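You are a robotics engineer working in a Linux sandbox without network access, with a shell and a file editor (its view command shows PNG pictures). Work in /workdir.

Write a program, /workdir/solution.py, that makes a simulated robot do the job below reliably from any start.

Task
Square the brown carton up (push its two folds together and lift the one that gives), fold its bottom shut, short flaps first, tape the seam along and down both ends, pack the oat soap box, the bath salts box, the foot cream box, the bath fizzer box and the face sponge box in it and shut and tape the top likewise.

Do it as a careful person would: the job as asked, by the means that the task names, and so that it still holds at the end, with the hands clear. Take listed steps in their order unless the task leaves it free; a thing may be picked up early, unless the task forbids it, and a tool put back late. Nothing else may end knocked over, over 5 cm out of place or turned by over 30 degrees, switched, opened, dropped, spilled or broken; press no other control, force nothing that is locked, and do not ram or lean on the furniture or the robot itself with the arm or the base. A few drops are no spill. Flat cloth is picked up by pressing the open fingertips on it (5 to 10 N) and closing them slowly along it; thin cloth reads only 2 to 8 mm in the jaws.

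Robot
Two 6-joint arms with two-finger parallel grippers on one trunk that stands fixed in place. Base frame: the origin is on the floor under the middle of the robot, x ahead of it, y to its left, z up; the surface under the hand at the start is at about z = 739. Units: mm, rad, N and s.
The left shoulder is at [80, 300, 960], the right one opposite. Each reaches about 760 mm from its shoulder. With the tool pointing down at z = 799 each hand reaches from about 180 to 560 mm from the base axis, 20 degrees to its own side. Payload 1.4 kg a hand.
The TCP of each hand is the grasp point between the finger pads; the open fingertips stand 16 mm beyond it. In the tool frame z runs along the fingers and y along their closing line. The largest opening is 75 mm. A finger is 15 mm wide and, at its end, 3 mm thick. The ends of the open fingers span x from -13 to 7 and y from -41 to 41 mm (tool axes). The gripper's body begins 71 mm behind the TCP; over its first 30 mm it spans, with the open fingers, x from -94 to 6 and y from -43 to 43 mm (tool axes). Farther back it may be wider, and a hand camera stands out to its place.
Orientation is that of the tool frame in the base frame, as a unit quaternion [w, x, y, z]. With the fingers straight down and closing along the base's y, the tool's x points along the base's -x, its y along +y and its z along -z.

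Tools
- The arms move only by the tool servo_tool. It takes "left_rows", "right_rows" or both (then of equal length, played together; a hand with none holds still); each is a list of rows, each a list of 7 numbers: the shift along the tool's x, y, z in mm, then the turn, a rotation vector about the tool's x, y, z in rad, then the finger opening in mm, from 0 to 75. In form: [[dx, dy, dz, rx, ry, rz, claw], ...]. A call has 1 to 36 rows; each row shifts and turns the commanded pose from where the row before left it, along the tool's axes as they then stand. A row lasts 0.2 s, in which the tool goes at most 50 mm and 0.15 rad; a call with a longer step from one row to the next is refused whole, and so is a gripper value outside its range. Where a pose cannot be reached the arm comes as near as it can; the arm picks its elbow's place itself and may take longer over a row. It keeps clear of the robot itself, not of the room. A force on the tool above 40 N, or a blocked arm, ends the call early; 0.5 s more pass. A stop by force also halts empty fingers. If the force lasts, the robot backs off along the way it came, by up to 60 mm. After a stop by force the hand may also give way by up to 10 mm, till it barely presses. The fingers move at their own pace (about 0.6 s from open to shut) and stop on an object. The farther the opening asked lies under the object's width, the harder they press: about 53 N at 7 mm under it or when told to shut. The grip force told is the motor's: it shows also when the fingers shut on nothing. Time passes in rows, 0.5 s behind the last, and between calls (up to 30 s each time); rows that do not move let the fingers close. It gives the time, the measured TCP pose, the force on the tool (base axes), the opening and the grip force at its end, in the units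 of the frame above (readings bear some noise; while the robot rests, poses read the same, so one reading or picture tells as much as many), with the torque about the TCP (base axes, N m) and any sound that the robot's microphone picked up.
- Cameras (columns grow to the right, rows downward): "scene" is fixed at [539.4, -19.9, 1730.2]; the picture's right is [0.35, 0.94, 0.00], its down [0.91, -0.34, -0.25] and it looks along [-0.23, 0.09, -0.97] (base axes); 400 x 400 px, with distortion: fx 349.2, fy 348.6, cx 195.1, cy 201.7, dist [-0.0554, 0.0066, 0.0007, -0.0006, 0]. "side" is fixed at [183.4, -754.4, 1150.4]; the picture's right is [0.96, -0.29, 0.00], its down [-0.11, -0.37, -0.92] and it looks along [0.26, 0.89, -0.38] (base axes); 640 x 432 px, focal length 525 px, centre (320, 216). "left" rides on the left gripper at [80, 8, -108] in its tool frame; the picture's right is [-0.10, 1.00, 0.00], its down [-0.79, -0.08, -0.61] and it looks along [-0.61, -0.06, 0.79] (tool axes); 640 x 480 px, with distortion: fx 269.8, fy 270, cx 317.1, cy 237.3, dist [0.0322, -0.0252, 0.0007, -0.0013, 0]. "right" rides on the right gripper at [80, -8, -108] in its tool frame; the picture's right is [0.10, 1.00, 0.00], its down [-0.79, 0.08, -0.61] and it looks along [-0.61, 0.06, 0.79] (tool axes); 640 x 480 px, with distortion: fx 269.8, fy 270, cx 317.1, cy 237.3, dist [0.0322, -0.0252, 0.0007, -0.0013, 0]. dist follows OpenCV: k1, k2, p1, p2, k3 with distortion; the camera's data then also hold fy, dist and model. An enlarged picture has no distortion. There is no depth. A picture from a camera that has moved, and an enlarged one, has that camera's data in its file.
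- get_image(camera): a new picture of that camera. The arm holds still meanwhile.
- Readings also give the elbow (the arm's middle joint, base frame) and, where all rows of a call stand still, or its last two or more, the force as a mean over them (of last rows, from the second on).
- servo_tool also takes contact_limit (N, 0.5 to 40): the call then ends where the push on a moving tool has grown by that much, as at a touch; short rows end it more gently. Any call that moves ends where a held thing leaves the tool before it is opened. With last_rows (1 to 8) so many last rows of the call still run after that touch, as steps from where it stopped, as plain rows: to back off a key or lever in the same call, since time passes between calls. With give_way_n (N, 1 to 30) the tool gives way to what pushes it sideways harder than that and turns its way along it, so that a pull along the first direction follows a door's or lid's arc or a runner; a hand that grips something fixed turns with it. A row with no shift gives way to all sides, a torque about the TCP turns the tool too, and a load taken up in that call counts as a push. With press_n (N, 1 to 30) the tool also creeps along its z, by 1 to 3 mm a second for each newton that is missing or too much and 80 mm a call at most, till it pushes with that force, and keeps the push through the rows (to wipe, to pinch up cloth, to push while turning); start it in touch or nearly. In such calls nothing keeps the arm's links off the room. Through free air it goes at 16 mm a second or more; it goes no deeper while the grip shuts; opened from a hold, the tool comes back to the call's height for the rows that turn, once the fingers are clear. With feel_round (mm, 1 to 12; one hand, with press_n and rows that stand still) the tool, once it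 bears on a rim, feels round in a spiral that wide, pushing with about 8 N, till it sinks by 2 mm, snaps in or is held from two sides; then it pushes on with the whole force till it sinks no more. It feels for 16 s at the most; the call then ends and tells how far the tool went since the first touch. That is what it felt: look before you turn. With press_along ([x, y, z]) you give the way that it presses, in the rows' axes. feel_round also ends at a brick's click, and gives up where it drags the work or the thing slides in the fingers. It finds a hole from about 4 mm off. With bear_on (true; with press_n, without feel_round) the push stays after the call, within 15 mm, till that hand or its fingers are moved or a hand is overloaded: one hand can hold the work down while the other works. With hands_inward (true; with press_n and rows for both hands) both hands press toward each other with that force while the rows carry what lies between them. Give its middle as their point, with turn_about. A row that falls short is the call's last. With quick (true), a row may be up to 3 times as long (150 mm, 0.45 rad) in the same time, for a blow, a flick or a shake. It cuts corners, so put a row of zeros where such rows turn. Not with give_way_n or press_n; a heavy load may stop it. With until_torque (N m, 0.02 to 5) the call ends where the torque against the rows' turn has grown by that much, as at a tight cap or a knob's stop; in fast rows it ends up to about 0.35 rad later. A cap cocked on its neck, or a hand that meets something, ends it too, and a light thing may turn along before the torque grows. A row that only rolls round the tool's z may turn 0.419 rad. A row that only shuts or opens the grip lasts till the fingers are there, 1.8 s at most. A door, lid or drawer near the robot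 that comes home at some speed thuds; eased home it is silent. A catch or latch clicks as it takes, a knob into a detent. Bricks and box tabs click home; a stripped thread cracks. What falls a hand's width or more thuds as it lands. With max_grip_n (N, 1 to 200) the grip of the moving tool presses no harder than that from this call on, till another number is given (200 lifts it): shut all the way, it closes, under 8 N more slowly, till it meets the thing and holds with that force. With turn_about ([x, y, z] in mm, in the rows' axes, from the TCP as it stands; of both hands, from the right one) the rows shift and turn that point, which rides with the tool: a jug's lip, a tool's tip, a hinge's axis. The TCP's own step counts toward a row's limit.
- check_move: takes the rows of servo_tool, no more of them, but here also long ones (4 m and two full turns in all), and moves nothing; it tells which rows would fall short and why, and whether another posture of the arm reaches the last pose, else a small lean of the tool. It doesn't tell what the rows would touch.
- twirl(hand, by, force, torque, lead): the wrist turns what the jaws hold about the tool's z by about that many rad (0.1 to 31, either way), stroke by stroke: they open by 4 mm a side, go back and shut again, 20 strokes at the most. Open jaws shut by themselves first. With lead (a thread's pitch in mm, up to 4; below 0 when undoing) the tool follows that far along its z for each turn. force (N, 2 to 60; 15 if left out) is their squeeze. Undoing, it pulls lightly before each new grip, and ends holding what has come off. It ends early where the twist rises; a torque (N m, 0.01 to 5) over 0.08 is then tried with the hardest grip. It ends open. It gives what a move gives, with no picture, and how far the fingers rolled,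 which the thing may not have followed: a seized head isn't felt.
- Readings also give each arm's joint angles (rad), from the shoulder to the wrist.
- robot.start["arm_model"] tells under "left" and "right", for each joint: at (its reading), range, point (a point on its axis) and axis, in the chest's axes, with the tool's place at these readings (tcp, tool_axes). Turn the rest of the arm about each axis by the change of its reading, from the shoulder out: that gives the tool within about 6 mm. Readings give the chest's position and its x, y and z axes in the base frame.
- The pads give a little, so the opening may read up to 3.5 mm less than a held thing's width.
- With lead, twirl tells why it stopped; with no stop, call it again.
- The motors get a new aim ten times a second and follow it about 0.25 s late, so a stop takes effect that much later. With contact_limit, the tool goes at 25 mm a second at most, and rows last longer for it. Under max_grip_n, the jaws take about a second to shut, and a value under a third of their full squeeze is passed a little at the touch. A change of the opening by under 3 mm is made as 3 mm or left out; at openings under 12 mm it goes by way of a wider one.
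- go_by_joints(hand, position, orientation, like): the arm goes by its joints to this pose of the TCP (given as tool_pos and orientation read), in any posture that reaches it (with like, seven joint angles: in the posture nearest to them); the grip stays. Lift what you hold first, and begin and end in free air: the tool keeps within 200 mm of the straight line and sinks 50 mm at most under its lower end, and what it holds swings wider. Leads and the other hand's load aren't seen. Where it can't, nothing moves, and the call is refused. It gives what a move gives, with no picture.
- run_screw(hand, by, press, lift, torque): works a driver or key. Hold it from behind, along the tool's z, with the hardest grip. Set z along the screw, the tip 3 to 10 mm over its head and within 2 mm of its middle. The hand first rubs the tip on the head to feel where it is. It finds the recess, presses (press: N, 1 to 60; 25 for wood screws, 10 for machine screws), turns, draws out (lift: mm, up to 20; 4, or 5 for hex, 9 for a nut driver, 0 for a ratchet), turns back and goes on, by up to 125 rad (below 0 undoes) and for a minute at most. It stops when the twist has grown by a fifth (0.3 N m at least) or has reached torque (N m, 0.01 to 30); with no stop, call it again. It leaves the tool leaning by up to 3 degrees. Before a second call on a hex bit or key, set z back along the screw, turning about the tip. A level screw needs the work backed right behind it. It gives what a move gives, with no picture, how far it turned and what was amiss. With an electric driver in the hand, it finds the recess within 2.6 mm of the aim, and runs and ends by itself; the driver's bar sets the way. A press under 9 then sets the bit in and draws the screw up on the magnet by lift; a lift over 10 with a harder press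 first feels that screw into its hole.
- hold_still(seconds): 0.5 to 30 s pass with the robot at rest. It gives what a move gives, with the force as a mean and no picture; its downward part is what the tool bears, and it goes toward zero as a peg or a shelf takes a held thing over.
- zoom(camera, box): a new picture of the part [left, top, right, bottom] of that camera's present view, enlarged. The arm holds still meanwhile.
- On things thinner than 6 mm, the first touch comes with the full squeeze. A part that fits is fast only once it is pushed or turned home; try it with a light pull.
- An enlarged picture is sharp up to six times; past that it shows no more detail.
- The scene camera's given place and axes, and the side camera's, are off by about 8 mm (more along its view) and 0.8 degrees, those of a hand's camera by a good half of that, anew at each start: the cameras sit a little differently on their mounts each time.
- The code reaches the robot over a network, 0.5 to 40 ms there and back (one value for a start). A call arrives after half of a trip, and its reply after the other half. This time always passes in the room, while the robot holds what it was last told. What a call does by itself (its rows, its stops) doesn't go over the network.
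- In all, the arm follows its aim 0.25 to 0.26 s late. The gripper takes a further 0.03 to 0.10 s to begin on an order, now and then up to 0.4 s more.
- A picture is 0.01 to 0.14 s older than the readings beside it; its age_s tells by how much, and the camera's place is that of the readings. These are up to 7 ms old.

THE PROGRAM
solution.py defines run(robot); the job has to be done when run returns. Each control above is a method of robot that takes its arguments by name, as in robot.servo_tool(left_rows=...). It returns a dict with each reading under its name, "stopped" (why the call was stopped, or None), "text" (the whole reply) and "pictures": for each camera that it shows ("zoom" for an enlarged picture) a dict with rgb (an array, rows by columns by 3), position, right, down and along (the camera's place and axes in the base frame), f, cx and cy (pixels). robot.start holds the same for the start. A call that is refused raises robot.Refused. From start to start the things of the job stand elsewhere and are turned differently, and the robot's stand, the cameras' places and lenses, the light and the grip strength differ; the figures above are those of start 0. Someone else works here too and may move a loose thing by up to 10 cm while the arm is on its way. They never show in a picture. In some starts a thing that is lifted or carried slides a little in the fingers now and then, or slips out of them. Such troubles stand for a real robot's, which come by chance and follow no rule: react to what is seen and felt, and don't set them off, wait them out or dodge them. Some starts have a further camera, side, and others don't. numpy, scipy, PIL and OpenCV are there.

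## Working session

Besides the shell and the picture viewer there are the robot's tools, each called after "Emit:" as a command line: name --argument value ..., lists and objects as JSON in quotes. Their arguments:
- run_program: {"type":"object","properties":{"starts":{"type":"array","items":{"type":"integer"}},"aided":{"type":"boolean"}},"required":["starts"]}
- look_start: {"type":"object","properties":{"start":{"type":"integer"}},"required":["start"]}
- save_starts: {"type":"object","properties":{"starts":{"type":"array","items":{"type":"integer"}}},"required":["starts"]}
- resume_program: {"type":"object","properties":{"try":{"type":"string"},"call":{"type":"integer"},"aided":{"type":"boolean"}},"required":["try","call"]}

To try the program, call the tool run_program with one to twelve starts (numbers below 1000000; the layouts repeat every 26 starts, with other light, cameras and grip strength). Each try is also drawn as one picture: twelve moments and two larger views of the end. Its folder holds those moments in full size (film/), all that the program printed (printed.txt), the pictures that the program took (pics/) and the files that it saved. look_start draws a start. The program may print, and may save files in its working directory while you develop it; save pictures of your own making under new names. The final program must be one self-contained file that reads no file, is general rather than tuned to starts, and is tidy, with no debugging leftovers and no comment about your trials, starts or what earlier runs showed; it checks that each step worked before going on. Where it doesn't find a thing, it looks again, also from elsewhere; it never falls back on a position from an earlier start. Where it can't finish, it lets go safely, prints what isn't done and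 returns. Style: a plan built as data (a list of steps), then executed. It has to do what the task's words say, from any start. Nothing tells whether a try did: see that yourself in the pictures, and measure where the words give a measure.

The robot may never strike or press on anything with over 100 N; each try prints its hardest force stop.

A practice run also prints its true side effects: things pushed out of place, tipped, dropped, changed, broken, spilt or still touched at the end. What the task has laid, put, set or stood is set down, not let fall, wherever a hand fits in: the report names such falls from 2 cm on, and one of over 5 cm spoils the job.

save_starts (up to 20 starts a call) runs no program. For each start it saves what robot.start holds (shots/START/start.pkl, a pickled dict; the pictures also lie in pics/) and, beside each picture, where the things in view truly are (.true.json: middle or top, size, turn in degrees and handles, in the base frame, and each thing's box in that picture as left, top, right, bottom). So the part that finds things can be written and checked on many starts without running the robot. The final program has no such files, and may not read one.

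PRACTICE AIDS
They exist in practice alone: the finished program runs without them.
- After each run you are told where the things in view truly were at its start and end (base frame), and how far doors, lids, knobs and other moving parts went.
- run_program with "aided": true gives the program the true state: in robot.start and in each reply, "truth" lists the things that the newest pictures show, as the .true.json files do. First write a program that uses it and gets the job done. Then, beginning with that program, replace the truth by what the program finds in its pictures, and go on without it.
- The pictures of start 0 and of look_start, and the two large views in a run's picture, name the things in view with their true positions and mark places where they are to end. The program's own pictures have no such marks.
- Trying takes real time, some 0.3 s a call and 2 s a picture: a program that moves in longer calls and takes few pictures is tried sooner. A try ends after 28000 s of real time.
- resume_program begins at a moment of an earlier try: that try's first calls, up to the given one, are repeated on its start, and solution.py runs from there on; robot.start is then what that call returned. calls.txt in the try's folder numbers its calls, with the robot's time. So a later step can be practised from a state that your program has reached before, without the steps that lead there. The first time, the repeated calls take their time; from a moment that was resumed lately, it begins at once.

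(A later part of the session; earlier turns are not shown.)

```bash
cd /workdir && cat src/g_job.py
```

```text
from f_bench import *

# ---------------------------------------------------------------- the ways to do each thing

SWINGS = sorted(range(-72, 73, 12), key=abs)
INWARD = [R for R in TURNS if R[1, 2] > 0.45 and R[2, 2] < -0.4]
SLANTS = sorted(itertools.product(range(-60, 61, 15), (0, 10, -10, 20, -20), (0, 12, -12, 24, -24)),
                key=lambda slant: np.abs(slant) @ (1, 4, 3))
GUN_GRASPS = [gun_grasp(lean, flip) for lean in (0, 15, 30, 42, 52) for flip in (1, -1)]
GUN = load("tape gun", None, TAPING_GRASP)


def slidings(course, point, out, force, rolls=(0, 75, -75)):
    """The ways for each hand to lead the carton through some states."""
    body, poses = course[0].bounds(), [carton.pose for carton in course]
    return [ways(functools.partial(sliding, body, poses, h, point + s * out * (body.half + 3), s * out, force),
                 rolls, (10, 25, 40, 55), (0, 30, 45, 55)) for h, s in SIDE.items()]


def draggings(course, point, out, force):
    """The ways for each hand to drag the flat carton by its upper face."""
    body, poses = course[0].bounds(), [carton.pose for carton in course]
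    return [ways(functools.partial(sliding, body, poses, h, point + s * out, -EY, force),
                 (0, 75, -75), (10, 25, 40), [0]) for h, s in SIDE.items()]


def squarings(carton, trays):
    """The ways for each hand alone, and for both at the same place along their folds."""
    @functools.cache
    def outline(hand, *option):
        return {hand: [aim for k, aim in enumerate(squaring(carton, trays, hand, *option)) if k in (0, 1, 3, 6, 9)]}

    left, right = (ways(functools.partial(outline, h), (0, -20, 20), (42, 36, 30), (0.2, 0, 0.4, 0.6)) for h in SIDE)
    return [left, right, together(left, right, lambda a, b: a[0] == b[0])]


def reachings(carton):
    return ways(lambda hand, swing: standing(carton.pose, None, hand, swing, 1 if swing > 0 else -1), SIDE, SWINGS)


def creasings(carton, *flaps):
    """The ways to crease each of some flaps, if it still needs that."""
    return [ways(functools.partial(creasing, carton, k), SIDE, SWINGS, (1, -1), (0, 22, -22, 44, -44))
            for k in flaps if carton.flaps[k] < 14]


def short_foldings(carton):
    """The ways to crease each flap, and to press them with each hand alone and with both together."""
    one = functools.cache(functools.partial(short_folding, carton))
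    left, right = (ways(functools.partial(one, h), (15, 30, 0, 40), (0, 15 * s, 30 * s)) for h, s in SIDE.items())
    return [left, right, *creasings(carton, 0, 2), together(left, right)]


def long_foldings(carton, side):
    return ways(functools.partial(long_folding, carton, side), (0, 45, -45, 80, -80), SIDE, ROOFS)


def holdings(carton):
    right = [gun_aim(carton.top, place) for place in (READY, *STRIP[1][:2])]
    return ways(lambda lean: {"right": right, "left": holding(carton, lean)["left"][::2]}, (35, 25, 45), load=GUN)


def steadyings(carton):
    """The gun's way over the far half of the seam, and the ways for the left hand beside it."""
    right = [gun_aim(carton.top, place) for place in (*STRIP[2][:2], *STRIP[3][:2], TEAR)]

    def both(R, along):
        left = steadying(carton.top, R, along)["left"]
        return {"right": right, "left": left[:1] * 2 + left[2:] * 3}
    return [ways(lambda: {"right": right}, load=GUN), ways(both, INWARD, (50, 90), load=GUN)]


def tapings(carton):
    alone, steadied = steadyings(carton)
    return [alone, holdings(carton), steadied]


def closings(carton):
    half_shut = carton.bent(1, 45)
    return [*tapings(carton), long_foldings(carton, 1), long_foldings(half_shut, -1),
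            *creasings(carton, 1), *creasings(half_shut, 3)]


def rolled(carton):
    """The carton as it rolls a quarter turn over its far foot edge."""
    bounds = carton.bounds()
    corner = np.sign((np.cross(UP, carton.pose.R[:, 0]) + UP) @ carton.pose.R) * (0, 1, 1)
    edge = bounds.pose @ Pose(-corner * bounds.half)
    return [carton._replace(pose=edge @ Pose(ZERO, turn(EX, a)) @ edge.inverse() @ carton.pose)
            for a in range(0, 91, 15)]


def rollings(carton):
    """The fingertips lift it by points low on the near side, between which it swings."""
    R = carton.pose.R
    return slidings(rolled(carton), np.cross(UP, R[:, 0]) @ R * (0, 55, 36) - 22 * UP @ R, EX, 8, [0])


def placings(carton):
    return [ways(functools.partial(placing, carton, GIFTS[name] / 2, slot, 35 * bool(slot.under)),
                 (12, 5, 0), (0, -8), (0, 180), (20, 0)) for name, slot in SLOTS.items()]


# ---------------------------------------------------------------- the job

class Job(Bench):
    """The steps. Each does what is still missing of its goal, and raises Failed if it falls short."""

    fold_height, aside, slipped = 9, 0, ()

    def approach(self, paths):
        """Bring the hands to the first aims of their paths, and an idle one out of the way."""
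        rig = self.rig
        for h in SIDE:
            if h not in paths and not rig.arms[h].load.weight:
                rig.park(h)
        for h, path in paths.items():
            if h == "left" and "right" in paths and rig.gaps(h, rig.arms[h].solve(path[0].pose)[0], 0, rig.blocks) < 30:
                rig.park("right")
            rig.travel(h, path[0])

    def follow(self, paths, first=1, last=None, **options):
        self.rig.move({h: path[first:last] for h, path in paths.items()}, **options)

    def let_go(self):
        """Bring the hands clear, and put what they hold back where it lay."""
        self.rig.withdraw()
        for h, arm in self.rig.arms.items():
            if arm.load.weight:
                self.set_down(h, self.place(arm.load.names[0]))
        self.rig.park()

    # ------------------------------------------------------------ moving things

    def untried(self, both):
        """The two hands' ways, without those in which they have just slipped."""
        return [way._replace(options=[option for option in way.options if (h, option) not in self.slipped])
                for h, way in zip(SIDE, both)]

    def carry(self, both, options, states):
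        """Lead the carton between two fingertips; on the way it may come to be in any of some states."""
        paths = {h: way.make(*option)[h] for h, way, option in zip(SIDE, both, options)}
        self.approach(paths)
        self.guesses += states
        self.slipped += tuple(zip(SIDE, options))
        self.rig.lead({h: path[1:-2] for h, path in paths.items()}, 12)
        self.slipped = ()
        self.note("lags", option=self.rig.lags[3 - len(paths["left"]):])  # DEV
        self.follow(paths, -2, speed=12)

    def leading(self, carton, last, least):
        """The ease of sliding the carton to a pose, and the ways and options of two fingertips that do it."""
        leadings = draggings if carton.is_flat else slidings
        if carton.is_flat:
            force, grips = 5, [(vec(x, -3, along), (140 - x) * EX) for x in (25, 65) for along in (0, 35, -35)]
        else:
            force, z = (6 + len(self.packed) / 2, 10) if carton.below else (2 + carton.flaps[0] / 22, -22)
            grips = [(vec(0, along, z), s * EX) for along in (0, 35, -35) for s in (1, -1)]
            if abs(carton.pose.R[2, 2]) > 0.9:
                grips += [(vec(along, 0, z), s * EY) for along in (0, 60, -60) for s in (1, -1)]
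        rough, fine = carton.course(last, 4), carton.course(last, 1 + int(apart(carton.pose, last) / 25))
        rooms = [self.room(state.bounds(), overhang=55) for state in rough]
        room = min(rooms[1:]) - min(0, rooms[0] + 5)
        best = least, None
        for point, out in grips:
            ease, options = min(0.32, 0.2 + room / 60) - norm(point) / 600, []
            for way in self.untried(leadings(rough, point, out, force)):
                if ease > best[0] and (rough[2].pose.R @ out)[1] > 0:
                    rated, option, _ = self.rate(way, ["table"], enough=0.28, least=best[0])
                    ease, options = min(ease, rated), [*options, option]
            if options and ease > best[0]:
                best = ease, (leadings(fine + fine[-1:], point, out, force), options)
        return best

    def slide(self, goal):
        """Slide the carton to a goal, or to a stage from where another grip leads on."""
        carton, last = self.carton, goal
        best, grip = self.leading(carton, goal, 0)
        for out, swing in itertools.product((0, 45, 90), (0.5, 0.3, 0.7, 0, 1)):
            if best > 0.17:
                break
            stage = Pose((carton.pose.p + goal.p) / 2 + out * EX, carton.pose.toward(goal, swing).R)
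            ease, first = self.leading(carton, stage, best)
            if first:
                ease = min(ease, self.leading(carton._replace(pose=stage), goal, best or 0.01)[0])
            if ease > best:
                best, grip, last = ease, first, stage
        if not grip:
            self.slipped = ()
            raise Failed("the arms have no room for moving the carton")
        self.note("slide", ease=best, option=(last, grip[0][0].make.args[3], grip[1]))  # DEV
        self.carry(*grip, [carton.at(state.pose) for state in carton.course(last, 2)[:0:-1]])
        self.expect(carton.at(last))
        self.see_carton()

    def bring(self, needs, *space):
        """Move the carton to where the hands can do what is needed."""
        for slides in range(5):
            goal = self.station(self.carton, needs, *space)
            if apart(goal.pose, self.carton.pose) < 1 + 8 * slides:
                return
            self.slide(goal.pose)

    def pickings(self, name, pose, hand, grasp):
        """Down to a thing, with the fingers open round it."""
        blocks = self.rig.blocks
        wide = min(75, 20 + 2 * np.abs(grasp.R[:, 1]) @ blocks[name].half) if name in GIFTS else 60
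        way = UP - 0.5 * (pose @ grasp).R[:, 2] * (1, 1, 0)
        near = [Block(block.pose + -6 * UP * other.endswith("tray"), block.half)
                for other, block in blocks.items() if other not in (name, "handle")]
        return {hand: [Aim(pose @ grasp + up * way, round(wide), ZERO, near) for up in (70, 32, 0)]}

    def take(self, name, hand, grasp):
        """Look at a thing from just over it, grip it and lift it."""
        rig, moved = self.rig, np.inf
        for _ in range(7):
            before, half = self.place(name), rig.blocks[name].half
            over, *down = self.pickings(name, before, hand, grasp)[hand]
            if rig.ease({hand: [over, *down]}, (*rig.blocks, "other arm")) < -0.2:
                raise Failed("the %s has been moved out of the hand's reach" % name)
            if apart(over.pose, rig.arms[hand].aim.pose) > 30:
                self.approach({hand: [over]})
            if moved < 4:
                break
            rig.wait(0.5)
            seen = self.see(name, [self.eyes.look(hand)])
            turns = range(0, 360, 90 if half[0] == half[1] else 180) if name in GIFTS else [0]
            self.mark(name, min((seen @ level(0, 0, 0, yaw) for yaw in turns), key=lambda pose: apart(pose, before)))
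            moved = norm(seen.p - before.p)
        lag = rig.steer(hand, down, 12)
        rig.grip(hand, 0, GENTLY if name in GIFTS else 200)
        self.note("grip", option=(lag, rig.width(hand), rig.reading[hand + "_grasp_force"]))  # DEV
        rig.arms[hand].load = load(name, half, squared(grasp))
        thickness = 2 * half[np.abs(grasp.R[:, 1]).argmax()] if name in GIFTS else 22
        if (not -5 < rig.width(hand) - thickness < 3 + apart(grasp, squared(grasp)) / 3
                or self.see_load(hand, *(grasp.inverse().p, 2) * (name in GIFTS)) > 14):
            self.release(hand, over.grip)
            raise Failed("the fingers have missed the " + name)
        rig.move({hand: Aim(over.pose, 0)}, 15)

    def release(self, hand, opening):
        self.rig.arms[hand].load = NO_LOAD
        self.rig.grip(hand, opening, GENTLY)
        self.rig.grip(hand, opening)

    def set_down(self, hand, pose):
        rig, arm = self.rig, self.rig.arms[hand]
        name = arm.load.names[0]
        self.approach({hand: [Aim(pose @ arm.load.grasp + 60 * UP, 0)]})
        self.see_load(hand)
        over, _, low = self.pickings(name, pose, hand, arm.load.grasp)[hand]
        rig.move({hand: Aim(low.pose + 12 * UP, 0)}, 15)
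        arm.load = NO_LOAD
        self.mark(name, pose)
        try:
            rig.move({hand: Aim(low.pose, 0)}, 4, rest=1)
        finally:
            self.release(hand, low.grip)
        rig.move({hand: over})
        self.see(name, [self.eyes.look(hand)])

    def relay(self, name, hand, grasps, places, later):
        """Move a thing to one of some places, where the hand that needs it can take it in a later grasp."""
        def rate(pose, grasps, least=-1, by=hand):
            takings = ways(functools.partial(self.pickings, name, pose, by), grasps)
            return self.rate(takings, self.rig.blocks, enough=EASY, least=least)[0]

        eases = [rate(self.place(name), [grasp]) for grasp in grasps]
        grasps = [grasp for grasp, ease in zip(grasps, eases) if ease >= np.clip(max(eases), -0.15, 0.1)][:4]
        best, choice = -0.2, None
        for place in places:
            then = rate(place, later, best, PACKER if name in GIFTS else "right")
            for grasp in grasps if then > best else ():
                ease = min(then, rate(place, [squared(grasp)], best), EASY)
                if ease > best:
                    best, choice = ease, (grasp, place)
            if best >= 0.2:
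                break
        if not choice:
            raise Failed("the arm has no room for moving the " + name)
        self.note("relay", ease=best, option=(max(eases), choice[1], choice[0].R))  # DEV
        self.take(name, hand, choice[0])
        self.set_down(hand, choice[1])

    # ------------------------------------------------------------ squaring

    def reach_folds(self):
        """Bring the fingertips down beside both folds; gives their paths."""
        carton, trays = self.carton, self.trays()
        options, _ = self.choose("squaring", squarings(carton, trays)[2], ["table"], 0.2, -0.4)
        paths = {h: squaring(carton, trays, h, *option, self.fold_height) for h, option in zip(SIDE, options)}
        self.approach(paths)
        self.guesses = [lying(carton.flat, angle) for angle in (34, 0, 22, 50, 70, 90)]
        self.follow(paths, 1, 2, speed=10, rest=2)
        return paths

    def pry(self, paths):
        """Push the left fold against the right hand, which lifts the other fold till it gives."""
        rig = self.rig
        lags = {h: rig.lag(h, path[1]) for h, path in paths.items()}
        if lags["right"][2] < -7:
            pose, half = rig.blocks["tape tray"]
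            rig.blocks["tape tray"] = Block(pose, half + (5, 5, 0))
            raise Failed("the right fingers do not get down to the table")
        for h in SIDE:
            paths[h] = shifted(paths[h], -lags["right"] * (1, 1, 0) - lags[h] * UP)
< truncated lines 307-351 >
...)
        self.follow(onward, 4, speed=12)
        self.see_carton()
        if not -20 < self.carton.skew < 7:
            raise Failed("the carton does not stay square")

    def stand(self):
        first = self.carton
        if first.is_upright:
            return

        def standings(last):
            return ways(functools.partial(standing, first.pose, last.pose), SIDE, SWINGS, (1, -1))

        upright = first._replace(pose=level(*first.pose.p[:2], self.height + BRIM, heading(first.pose.R[:, 0])))
        last = self.station(upright, lambda carton: [*short_foldings(carton), standings(carton)])
        (hand, *_), paths = self.choose("standing the carton up", standings(last))
        self.approach(paths)
        self.guesses += [last, upright]
        try:
            self.follow(paths, 1, 5, speed=15, rest=2)
            self.follow(paths, 5, -2, speed=18)
            self.note("hangs", snap=last.pose.p)  # DEV
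            self.follow(paths, -2, -1, speed=8, rest=1)
        finally:
            self.rig.grip(hand, 40)
        self.follow(paths, -1)
        self.expect(last, first)
        self.see_carton()
        if not self.carton.is_upright:
            raise Failed("the carton does not stand")

    # ------------------------------------------------------------ folding

    def crease(self, k):
        for way in creasings(self.carton, k):
            (hand, *_), paths = self.choose("creasing a flap", way)
            self.approach(paths)
            try:
                self.follow(paths, 1, 3, speed=14, rest=3)
                self.follow(paths, 3, 5, speed=12, rest=10)
                self.note("creased", snap=None)  # DEV
                self.follow(paths, 5, 6, speed=12)
            finally:
                self.rig.grip(hand, 40)
            self.follow(paths, 6, speed=14)
            self.expect(self.carton.bent(k, 25))
            self.see_carton()
        if creasings(self.carton, k):
            raise Failed("a flap has not been creased")

    def fold_short(self):
        self.bring(short_foldings)
        self.crease(0)
        self.crease(2)
        self.bring(short_foldings)
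        _, paths = self.choose("the short flaps", short_foldings(self.carton)[-1])
        self.approach(paths)
        self.follow(paths, speed=10)
        self.note("in", snap=None)  # DEV
        self.rig.wait(15)
        self.rig.move({h: [Aim(aim.pose, 0) for aim in path[-2:2:-1]] for h, path in paths.items()}, 15)
        self.expect(self.carton._replace(flaps=(90, 0, 90, 0)))
        self.rig.move({h: Aim(arm.aim.pose + 60 * UP, 0) for h, arm in self.rig.arms.items()})
        self.see_carton()
        if min(self.carton.flaps[::2]) < 81:
            raise Failed("a short flap does not stay down")

    def fold_long(self):
        self.bring(closings)
        for k in (1, 3):
            self.crease(k)
            if self.carton.flaps[k] < 34:
                _, paths = self.choose("a long flap", long_foldings(self.carton, 2 - k))
                self.approach(paths)
                self.follow(paths, 1, -2, speed=10, rest=1)
                self.note("long", snap=None)  # DEV
                self.follow(paths, -2, -1, speed=10)
                self.rig.wait(10)
                self.follow(paths, -1, speed=14)
                self.expect(self.carton.bent(k, 45))
                self.see_carton()
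            if self.carton.flaps[k] < 34:
                raise Failed("a long flap has not been folded")

    def turn_over(self):
        if not self.carton.below:
            self.expect(Carton(self.carton.pose @ Pose(ZERO, turn(EX, 180)), below=90, skew=-self.carton.skew))
        while not self.carton.is_upright:
            self.bring(rollings, lambda carton: rolled(carton)[::6])
            first, last = rolled(self.carton)[::6]
            both, further = self.untried(rollings(first)), rolled(last)[-1]
            self.carry(both, [self.choose("turning the carton over", way)[0] for way in both], [last, further])
            self.expect(last, first, further)
            self.see_carton()
            if abs(self.carton.pose.R[2, 2] - first.pose.R[2, 2]) < 0.5:
                raise Failed("the carton has not rolled over")

    # ------------------------------------------------------------ taping

    def turn_gun(self):
        """Lay the gun crosswise, unless the wrist can already take it the right way round."""
        def has_room(gun):
            (head, handle), own = gun_blocks(gun).values(), ("tape gun", "handle", "tape tray")
            return min(self.room(head, own), self.room(handle, own, 200)) > 22

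        as_it_lies = ways(lambda: self.pickings("tape gun", self.gun, "right", TAPING_GRASP))
        if self.rate(as_it_lies, self.rig.blocks)[0] < -0.12:
            guns = (hub @ Pose(-HUB * (1, 1, 0)) for hub in self.spots("tape gun", vec(25, 25, 29), self.gun @ HUB))
            self.relay("tape gun", "right", GUN_GRASPS, filter(has_room, guns), [TAPING_GRASP])

    def return_gun(self):
        homes = [self.gun_home @ level(*HUB, yaw) @ Pose(-HUB - back * EX) for back in (0, 15) for yaw in (0, 8, -8)]
        self.relay("tape gun", "right", GUN_GRASPS, homes, GUN_GRASPS)
        if apart(self.gun @ Pose(HUB), self.gun_home @ Pose(HUB)) > 50:
            raise Failed("the tape gun is not at its place")

    def hold(self):
        """Press the long flaps shut with the left hand."""
        paths = holding(self.carton, *self.choose("holding the flaps", holdings(self.carton), enough=EASY)[0])
        self.approach(paths)
        self.follow(paths, speed=10, rest=2)
        self.note("held", snap=None)  # DEV
        if self.rig.lag("left", paths["left"][-1])[2] < -14:
            raise Failed("the long flaps do not shut")

    def roll(self, stroke):
        """Press the roller on and run it along a stroke; tells whether tape was heard to come off."""
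        rig, top, normal = self.rig, self.carton.top @ Pose(self.aside * EY), stroke.normal
        first, last, off = vec(*stroke.first), vec(*stroke.last), vec(normal[0], normal[2], 0)
        press, trim, heard = 5.5 + 1.5 * normal[2], ZERO, len(rig.sounds)
        legs = np.linspace(first, last, 2 + int(norm((last - first)[:2]) / 22 + 0.5))
        self.see_load("right")
        grasp = rig.arms["right"].load.grasp
        o = []  # DEV
        for place, force in ((first + (24, 10, 0) * off, 0), (first, 1), *((leg, press) for leg in legs),
                             (last + 2 * off, 0), (last + 12 * off, 0)):
            aim = gun_aim(top, place, grasp, -force * normal)
            n = len(rig.sounds)  # DEV
            rig.move({"right": aim._replace(pose=aim.pose + top.R @ trim)}, 7, rest=1)
            lag = rig.lag("right", aim) @ top.R
            trim = np.clip(trim + 0.7 * (lag - normal * (lag @ normal) * (force > 0)), -20, 20)
            o.append("%d,%d,%d" % tuple(((place[0], 0, place[1]) - lag).round()) + "".join(w[0].upper() for w in rig.sounds[n:]))  # DEV
        self.note("roll", option=o[2:])  # DEV
        return rig.sounds[heard:].count("rip") >= len(legs) - 2

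    def lay_strip(self, stroke):
        for self.aside in self.aside + vec(0, -16, 16):
            if self.roll(stroke):
                return
        raise Failed("the tape does not stick")

    def tape(self):
        self.bring(tapings)
        rig, top = self.rig, self.carton.top

        def gun_at(place):
            return gun_aim(top, place, rig.arms["right"].load.grasp)

        steady = steadying(top, *self.choose("steadying the carton", steadyings(self.carton)[1])[0])
        self.turn_gun()
        self.take("tape gun", "right", TAPING_GRASP)
        self.hold()
        self.aside = 0
        self.guesses = [self.carton._replace(flaps=(90, angle) * 2) for angle in (90, 45)]
        rig.travel("right", gun_at(READY))
        self.lay_strip(STRIP[0])
        rig.move({"right": gun_at((-134, 24, 5))}, 10)
        self.lay_strip(STRIP[1])
        rig.shift("left", 60 * UP, speed=12)
        rig.travel("left", steady["left"][0])
        self.lay_strip(STRIP[2])
        rig.move({"right": gun_at((150, 24, 56))}, 10)
        self.follow(steady, speed=10, rest=1)
        self.lay_strip(STRIP[3])
        heard = len(rig.sounds)
        for lift in (0, 25, 50):
            if "snap" not in rig.sounds[heard:]:
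                rig.move({"right": gun_at(TEAR + lift * EY)}, 15)
        self.note("cut", option=rig.sounds[heard:], snap=None)  # DEV
        rig.move({"left": steady["left"][1::-1]}, 12)
        self.set_down("right", self.gun)
        views = self.eyes.watch(self.carton.pose.p)
        self.see_carton(views)
        bare = bare_spots(views, self.carton)
        self.note("tape", option=100 * bare_spots.contrasts)  # DEV
        if bare:
            raise Failed("the tape is missing in %d places" % bare)
        self.expect(self.carton._replace(flaps=(90,) * 4))

    # ------------------------------------------------------------ packing

    def make_ready(self):
        """Move the open carton to where the packing hand reaches into it."""
        self.bring(placings)

    def packings(self, name):
        box, hand, slot, base = self.rig.blocks[name], PACKER, SLOTS[name], self.base(name)

        def whole(lean, tilt, facing, yaw, entry):
            half = np.abs(turn(UP, facing) @ box.half)
            picked = self.pickings(name, box.pose, hand, gift_grasp(box.half, slot, facing, tilt))
            return {hand: picked[hand][::2] + placing(self.carton, half, slot, base, lean, tilt, yaw, entry)[hand]}
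        return ways(whole, (12, 5, 0), (0, -8), facings(box.half), (0, 180), (20, 0))

    def fetch(self, name):
        """Set a box that is hard to reach down where the packing hand can take it from above."""
        pose, half = self.rig.blocks[name]
        hand, wish = (PACKER, vec(400, 260, 0)) if pose.p[1] > -40 else (OTHER[PACKER], vec(420, 40, 0))
        grasps = [gift_grasp(half, SLOTS[name], facing, *slant) for slant in SLANTS for facing in facings(half)]
        self.relay(name, hand, grasps, self.spots(name, half, wish), grasps[:len(facings(half))])

    def pack(self, name):
        rig, hand = self.rig, PACKER
        if self.rate(self.packings(name), rig.blocks, enough=0.05)[0] < 0.05:
            self.fetch(name)
        (_, tilt, facing, *_), paths = self.choose("packing the " + name, self.packings(name), rig.blocks, 0.12)
        over, _, *path = paths[hand]
        grasp = gift_grasp(rig.blocks[name].half, SLOTS[name], facing, tilt)
        self.take(name, hand, grasp)
        rig.travel(hand, path[0])
        self.see_load(hand)
        slid = path[-1].pose.R @ (rig.arms[hand].load.centre - grasp.inverse().p)
        rig.steer(hand, shifted(path[1:-2], -slid), 14)
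        for across in (0, 6, -6):
            down = shifted(path[-2:], across * self.carton.pose.R[:, 1] - slid)
            lag = rig.steer(hand, [down[0], *down], 14, 30)
            self.note("low", option=lag)  # DEV
            if lag[2] > -9:
                break
        else:
            raise Failed("the %s does not go in" % name)
        self.release(hand, over.grip - 13)
        rig.move({hand: [Aim(aim.pose) for aim in path[-2:0:-1]]}, 14)
        half = np.abs(turn(UP, facing) @ rig.blocks[name].half).round(1)
        place = vec(0, 32 * SLOTS[name].side, FLOOR + self.base(name) + half[2])
        self.see_packed(name, Block(Pose(place), half), [self.eyes.look(hand)])
        self.note("placed", inside=1)  # DEV
        rig.move({hand: Aim(path[0].pose)})

    def spread(self):
        """Open the fingers between the two outer boxes, which slides them to the walls."""
        rig, hand = self.rig, PACKER
        across = np.mean([box.pose.p[1] for box in self.packed.values()])
        _, paths = self.choose("the gap in the carton", ways(functools.partial(spreading, self.carton, across),
                                                             (0, 180), (20, 0)))
        path, middle = paths[hand], self.carton.pose.R @ (0, -1 - across, 0)
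        self.approach(paths)
        rig.steer(hand, path[1:], 14)
        rig.move({hand: [Aim(path[-1].pose + t * middle, 39 * t) for t in (0.35, 0.55, 0.75, 0.88, 1)]}, rest=3)
        rig.move({hand: [Aim(aim.pose + middle, 20) for aim in path[:0:-1]]}, 14)
        views = [self.eyes.look(hand)]
        for name, (pose, half) in self.packed.items():
            self.see_packed(name, Block(Pose((pose.p[0], 44 * SLOTS[name].side, pose.p[2])), half), views)
        self.note("spread", inside=1)  # DEV
        rig.move({hand: Aim(path[0].pose)})
        if np.ptp([box.pose.p[1] for box in self.packed.values()]) < 93:
            raise Failed("the gap between the boxes is too narrow")

    # ------------------------------------------------------------ carrying the plan out

    def recover(self, step):
        """After a failure, bring the hands clear and see how things stand."""
        self.let_go()
        if self.carton:
            self.see_carton()
            for name in step.things:
                if name in GIFTS:
                    self.see_lost(name)
                else:
                    self.see_gun()

    def attempt(self, step):
        for tries in range(6):
            try:
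                if tries:
                    self.recover(step)
                if not self.packed.keys() & step.things:
                    step.action(self, *GIFTS.keys() & step.things)
                return True
            except Failed as trouble:
                print("%s: %s" % (step.goal, trouble))
                self.note("failed", failed=1)  # DEV
        return False


Step = namedtuple("Step", "goal action things", defaults=((),))


def shutting(end):
    return [Step("fold the short %s flaps in" % end, Job.fold_short),
            Step("fold the long %s flaps over them" % end, Job.fold_long),
            Step("tape the %s seam along and down both ends" % end, Job.tape, ["tape gun"])]


def packing(*names):
    return [Step("pack the " + name, Job.pack, [name]) for name in names]


PLAN = [Step("find the things on the table", Job.survey),
        Step("push the carton's folds together and lift the one that gives", Job.unfold),
        Step("square the carton up", Job.square),
        Step("stand it with its bottom up", Job.stand),
        *shutting("bottom"),
        Step("turn the carton over", Job.turn_over),
        Step("bring it within reach", Job.make_ready),
        *packing("bath salts box", "oat soap box"),
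        Step("make room between them", Job.spread),
        *packing("foot cream box", "face sponge box", "bath fizzer box"),
        *shutting("top"),
        Step("put the tape gun back", Job.return_gun, ["tape gun"])]


def run(robot):
    job = Job(robot)
    for k, step in enumerate(PLAN):
        if not job.attempt(step):
            print("Not done: " + "; ".join(step.goal for step in PLAN[k:]))
            break
    job.attempt(Step("bring the hands clear", Job.let_go))
```

```bash
cd /workdir && sed -n 305,353p src/g_job.py; cat src/f_bench.py
```

```text
        for h in SIDE:
            paths[h] = shifted(paths[h], -lags["right"] * (1, 1, 0) - lags[h] * UP)

        def go(*stages, wider=0, share=1):
            aims = {h: [Aim(path[k].pose, path[k].grip and path[k].grip + wider, share * path[k].force) for k in stages]
                    for h, path in paths.items()}
            rig.move(aims, 8, rest=1)
            return norm(rig.pose("right") @ TIP - rig.pose("left") @ TIP)

        for wider in (0, 3.5, -3.5):
            if go(2, wider=wider) < 360 or (shut := go(3, wider=wider)) < 340:
                self.note("slipped", option=(wider, rig.width("right")), snap=None)  # DEV
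                self.fold_height -= 0.7
                raise Failed("a fingertip has slipped over its fold")
            self.note("shut", option=(*lags.values(), shut, rig.width("right")), snap=None)  # DEV
            if go(4, 5, 6, wider=wider) < shut - 8:
                go(7, 8, 9, wider=wider)
                go(8, 7, wider=wider, share=0.3)
                go(6, wider=wider, share=0)
                return
            go(3, wider=wider)
        raise Failed("the carton's folds do not give")

    def unfold(self):
        if self.carton.is_flat:
            self.bring(lambda carton: [*squarings(carton, self.trays())[:2], reachings(lying(carton.flat, 90))],
                       lambda carton: [carton, lying(carton.flat, 98)])
            self.pry(self.reach_folds())
            self.expect(*self.guesses)
            self.rig.withdraw()
            self.see_carton()
        if self.carton.is_flat:
            raise Failed("the carton has fallen flat again")

    def square(self):
        rig, flat = self.rig, self.carton.flat
        self.follow(self.reach_folds(), 2, speed=10)
        self.note("square", snap=None)  # DEV
        onward = overbending(flat, rig.pose("right"))
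        self.follow(onward, 0, 1, speed=6, rest=1)
        self.expect(*self.guesses[::-1])
        rig.shift("left", flat.R @ (-20, 0, 20))
        rig.shift("left", flat.R @ (-10, 0, 50))
        rig.park("left")
        self.follow(onward, 1, 4, speed=10)
        self.note("over", snap=None)  # DEV
        rig.wait(10)
        self.follow(onward, 4, speed=12)
        self.see_carton()
from e_paths import *

# ---------------------------------------------------------------- what is on the table

SURVEY = [(-0.03, 0.13, 2.53, -0.35, 1.13, 1.62), (-0.01, 0.46, 1.95, 0.53, 0.68, 1.43),
          (1.0, 0.56, 0.96, 1.33, 1.82, 1.69), (0.84, 0.83, 0.83, 1.18, 1.72, -0.83),
          (0.89, -0.08, 2.62, 0, 2.41, -1.8), (0.24, 0.25, 1.26, 1.36, 1.21, -1.45)]
EASY = 0.25
MOVES = [vec(*move) for move in itertools.product(range(-270, 181, 30), range(-240, 241, 40), range(-80, 81, 8))]
NUDGES = [vec(*move) for move in itertools.product((0, 15, -15), (0, 10, -10, 20, -20), (0, 4, -4))]
Ways = namedtuple("Ways", "make options load", defaults=(NO_LOAD,))
Ways.__doc__ = "The paths make(*option) that would do a thing, with this load in the right hand."


def ways(make, *choices, load=NO_LOAD):
    return Ways(make, list(itertools.product(*choices)), load)


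def together(left, right, match=lambda a, b: True):
    options = [pair for pair in itertools.product(left.options, right.options) if match(*pair)]
    return Ways(lambda a, b: {**left.make(*a), **right.make(*b)}, options)


def inside(block, area):
    """How far a block keeps from the edges of the one that it stands on."""
    at = area.pose.inverse() @ block.pose
    return (area.half - np.abs(at.p) - np.abs(at.R) @ block.half)[:2].min()


class Bench:
    """Keeps track of the things on the table, and chooses places and paths among them."""

    def __init__(self, robot):
        self.rig = Rig(robot)
        self.eyes = Eyes(self.rig)
        self.table = self.height = self.carton = self.gun = self.gun_home = None
        self.guesses, self.packed = [], {}

    def note(self, *what, **how):  # DEV
        pass  # DEV

    def survey(self):
        rig, eyes, height = self.rig, self.eyes, 739
        rig.blocks = {"table": Block(Pose((900, 0, 750)), vec(750, 1200, 80)),
                      "leaflet": Block(Pose((800, 0, 850)), vec(240, 900, 400)),
                      "wall": Block(Pose((400, 580, 1000)), vec(900, 200, 900))}
        rig.park("right", "left")
        views = [eyes.look("scene", vec(520, y, height), 560) for y in (-330, 0, 330)]
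        more = []
        for h, target in (("left", vec(470, 330, height)), ("right", vec(430, -520, height))):
            for q in SURVEY:
                rig.travel(h, Aim(tool_pose(h, q), 75))
                more.append(eyes.look(h))
            eyes.peer(h, target, 390)
            views.append(eyes.look(h))
            rig.park(h)
            views.append(eyes.look(h))
        self.height = eyes.calibrate(views + more, height)
        self.note("survey", views=views + more)  # DEV
        self.table = table = find_table(views + more, self.height)
        rig.blocks = {"table": table, "leaflet": find_leaflet(views, table),
                      "wall": Block(table.pose @ Pose((0, table.half[1] + 200, 0)), vec(1500, 200, 1500))}
        self.take_inventory(views)

    def take_inventory(self, views):
        blocks, table = self.rig.blocks, self.table
        self.gun = table.pose @ Pose(table.half * (0, -0.8, 1))
        self.see_gun(views)
        self.gun_home = self.gun
        blocks["tape tray"] = find_tray(views, (170, 335, 12), self.gun @ Pose((-140, 50, -29)))
        spots = [spot(views, name, table, 22, 30, self.screens()) for name in GIFTS]
        places = [place for place, amount in spots if amount > 0.3]
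        middle = np.median(places or [table.pose @ (table.half * (-0.5, 0.6, 1)) + 22 * UP], 0)
        close = self.eyes.watch(middle, hands=["left"])
        blocks["gift tray"] = tray = find_tray(views + close, (190, 280, 12), Pose(middle - 16 * UP))
        for name in GIFTS:
            blocks[name] = Block(tray.pose, GIFTS[name] / 2)
            self.see_gift(name, views + close)
        x, y, _ = (tray.pose.p + self.gun @ HANDLE) / 2
        self.guesses = [lying(level(x, y, self.height + 7, heading(self.gun @ HUB - tray.pose.p)), 0)]
        self.see_carton(views)

    def trays(self):
        return [block for name, block in self.rig.blocks.items() if name.endswith("tray")]

    def screens(self):
        return [block for name, block in self.rig.blocks.items()
                if name in ("leaflet", "tape gun", "handle", "carton")]

    def seek(self, what, find, place, views):
        """Find a thing in the given views, else in new ones of its place, else of those beside it."""
        places = [place + y * self.table.pose.R[:, 1] for y in (0, 130, -130)]
        for views in itertools.chain([views] if views else [], map(self.eyes.watch, places)):
            found = find(views, NEAR) or find(views, FAR)
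            self.note(what, views=views, found=found)  # DEV
            if found:
                return found
        raise Failed("the %s is not to be seen" % what)

    def see_gun(self, views=None):
        def find(views, reach):
            return find_gun(views, self.table, self.gun if self.gun_home and reach == NEAR else None)
        self.mark("tape gun", self.seek("tape gun", find, self.gun @ HUB, views))

    def see_gift(self, name, views=None):
        blocks = self.rig.blocks
        x, y, _ = place = blocks[name].pose.p
        sizes = [np.roll(2 * blocks[name].half, k) for k in range(1 if views else 3)]

        def find(views, reach):
            area = self.table if reach == FAR else Block(Pose((x, y, self.height)), vec(130, 130, 0))
            return find_gift(views, area, name, sizes, blocks["gift tray"], self.screens())
        blocks[name] = self.seek(name, find, place, views)

    def see(self, name, views=None):
        """Find the tape gun or a box again; gives its pose."""
        if name in GIFTS:
            self.see_gift(name, views)
        else:
            self.see_gun(views)
        return self.place(name)

    def place(self, name):
        return self.rig.blocks[name].pose if name in GIFTS else self.gun

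    def mark(self, name, pose):
        blocks = self.rig.blocks
        if name in GIFTS:
            blocks[name] = blocks[name]._replace(pose=pose)
        else:
            self.gun = pose
            blocks.update(gun_blocks(pose))

    def see_packed(self, name, box, views):
        """Note where a box lies in the carton's frame, if its edges show near where it should."""
        frame, walls = self.carton.pose, self.carton.panels()[:8]
        pose, support = Tracer(views, None, walls).locate(solid(2 * box.half), frame @ box.pose, 24, range(-12, 13, 4), 4)
        self.note(name, views=views, found=pose, option=support)  # DEV
        if support < 0.45:
            raise Failed("the %s does not show in the carton" % name)
        self.packed[name] = box._replace(pose=frame.inverse() @ pose)
        self.rig.blocks.pop(name, None)

    def see_lost(self, name):
        """Look for a box in the carton, and else beside it."""
        carton, sizes = self.carton, [np.roll(GIFTS[name], k) for k in range(3)]
        self.eyes.peer(PACKER, carton.pose.p, 380, (0, 25))
        views = [self.eyes.look(PACKER), *self.eyes.watch(carton.pose.p)]
        floor = Block(carton.pose @ Pose((FLOOR + self.base(name) - 7) * UP), vec(100, 65, 0))
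        box = find_gift(views, floor, name, sizes, None, carton.panels()[:8])
        self.note(name, views=views, found=box)  # DEV
        if box:
            self.packed[name] = box._replace(pose=carton.pose.inverse() @ box.pose)
            self.rig.blocks.pop(name, None)
        else:
            self.see_gift(name)

    def base(self, name):
        """How high over the carton's floor a box is to rest."""
        under = self.packed.get(SLOTS[name].under)
        return 2 * under.half[2] if under else 0

    def see_load(self, hand, pivot=ZERO, swing=6):
        """Measure how a load has shifted in the fingers, and swung about a point of the tool's frame."""
        arm, tool = self.rig.arms[hand], self.rig.pose(hand)
        name, view = arm.load.names[0], self.eyes.look(hand)
        view.free[:] = np.inf
        half = self.rig.blocks[name].half

        def held(x):
            return tool @ Pose(pivot + x[:3], turn(EY, x[3])) @ Pose(-pivot) @ arm.load.grasp.inverse()

        if name in GIFTS:
            x = Tracer([view], name).refine(lambda x: [Block(held(x), half)], (7, 1, 2, swing))
        else:
            x = fit_reel(view, held, (7, 1.5, 0, swing))
        arm.load = load(name, half, held(x * (1, 0, 1, 1)).inverse() @ tool)
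        self.note("load", option=tuple(x.round(1)), views=[view])  # DEV
        return norm(x[:3])

    def see_carton(self, views=None):
        """Find the carton in whichever of the guessed states fits best."""
        def find(views, reach):
            tracer = Tracer(views)
            for yaw in (0, 90, -90, 180) if reach == FAR and self.guesses[0].below else [0]:
                fits = [find_carton(tracer, guess.moved((0, 0, yaw)), reach) for guess in self.guesses]
                carton, support = max(fits, key=lambda fit: fit[1])
                self.supports = [fit[1] for fit in fits]  # DEV
                if support > 0.48:
                    return carton.at(carton.pose) if yaw else carton
        self.expect(self.seek("carton", find, self.guesses[0].pose.p, views))

    def expect(self, carton, *others):
        self.carton, self.guesses = carton, [carton, *others]
        self.rig.blocks["carton"] = carton.bounds()

    def rate(self, ways, ignore=(), **limits):
        """The ease of the best of some ways, its option and its paths."""
        arm = self.rig.arms["right"]
        held, arm.load = arm.load, ways.load
        best = self.rig.best(ways.make, ways.options, ("carton", "other arm", *ignore), **limits)
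        arm.load = held
        return best

    def choose(self, purpose, ways, ignore=(), enough=EASY + 0.1, least=-0.15):
        """The option and the paths of the best of some ways."""
        ease, option, paths = self.rate(ways, ignore, least=least, enough=enough)
        self.note(purpose, ease=ease, option=option)  # DEV
        if not paths:
            raise Failed("the arms have no room for " + purpose)
        return option, paths

    def room(self, block, own=("carton",), overhang=0):
        """How far a block on the table is from the table's edge and from other things."""
        points = stretches([block]).mean(1)
        balls = np.column_stack([points, np.zeros(len(points))])
        others = [Block(b.pose, b.half + 60 * UP * (name != "leaflet"))
                  for name, b in self.rig.blocks.items() if name not in ("table", *own)]
        return min(inside(block, self.table) + overhang, *(block_gap(balls, other) for other in others + ROBOT_BLOCKS))

    def spots(self, name, half, wish):
        """The free poses on its tray and on the table for a thing's foot, those near a wish first."""
        tray, table = "gift tray" if name in GIFTS else "tape tray", self.table
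        block = self.rig.blocks[tray]
        places = [(block.pose @ Pose((x, y, 1)), tray) for x in (0, -28, 28) for y in range(-110, 111, 22)]
        places += [(table.pose @ Pose(table.half * (-1, 0, 1) + (x, y, 0)), None)
                   for x in range(75, 400, 45) for y in range(-520, 521, 26)]
        for place, under in sorted(places, key=lambda spot: norm((spot[0].p - wish)[:2]) + 150 * (not spot[1]))[:180]:
            for yaw in range(0, 360, 15 if name in GIFTS else 5):
                foot = Block(place @ level(*half * UP, yaw), half)
                if (not under or inside(foot, block) > 20) and self.room(foot, (name, "handle", under)) > 25:
                    yield foot.pose

    def station(self, carton, needs, space=lambda carton: [carton]):
        """A place near a carton's with room for space(carton), where needs(carton) can be done."""
        def cost(move):
            return 0.08 * move.any() + norm(move * (1, 1, 2)) / 3000 + max(0, 410 - carton.pose.p[0] - move[0]) / 1500

        overhang = 45 if carton.below else 0 if carton.is_upright else 55
        best, chosen, found = -0.4, ZERO, carton
        for moves in (MOVES, NUDGES):
            for move in sorted((chosen + move for move in moves), key=cost):
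                least = best + cost(move)
                if least >= EASY:
                    break
                moved = carton.moved(move)
                room = min(self.room(state.bounds(), overhang=overhang) for state in space(moved))
                ease = min(EASY, (room + 8 * carton.is_flat) / 80)
                for need in needs(carton.at(moved.pose)) if ease > least else ():
                    ease = min(ease, self.rate(need, ["table"], enough=ease, least=least)[0])
                    if ease <= least:
                        break
                if ease > least:
                    best, chosen, found = ease - cost(move), move, moved
        self.note("station", ease=best, option=(*found.pose.p[:2], heading(found.pose.R[:, 0]), apart(found.pose, carton.pose)))  # DEV
        return found
```

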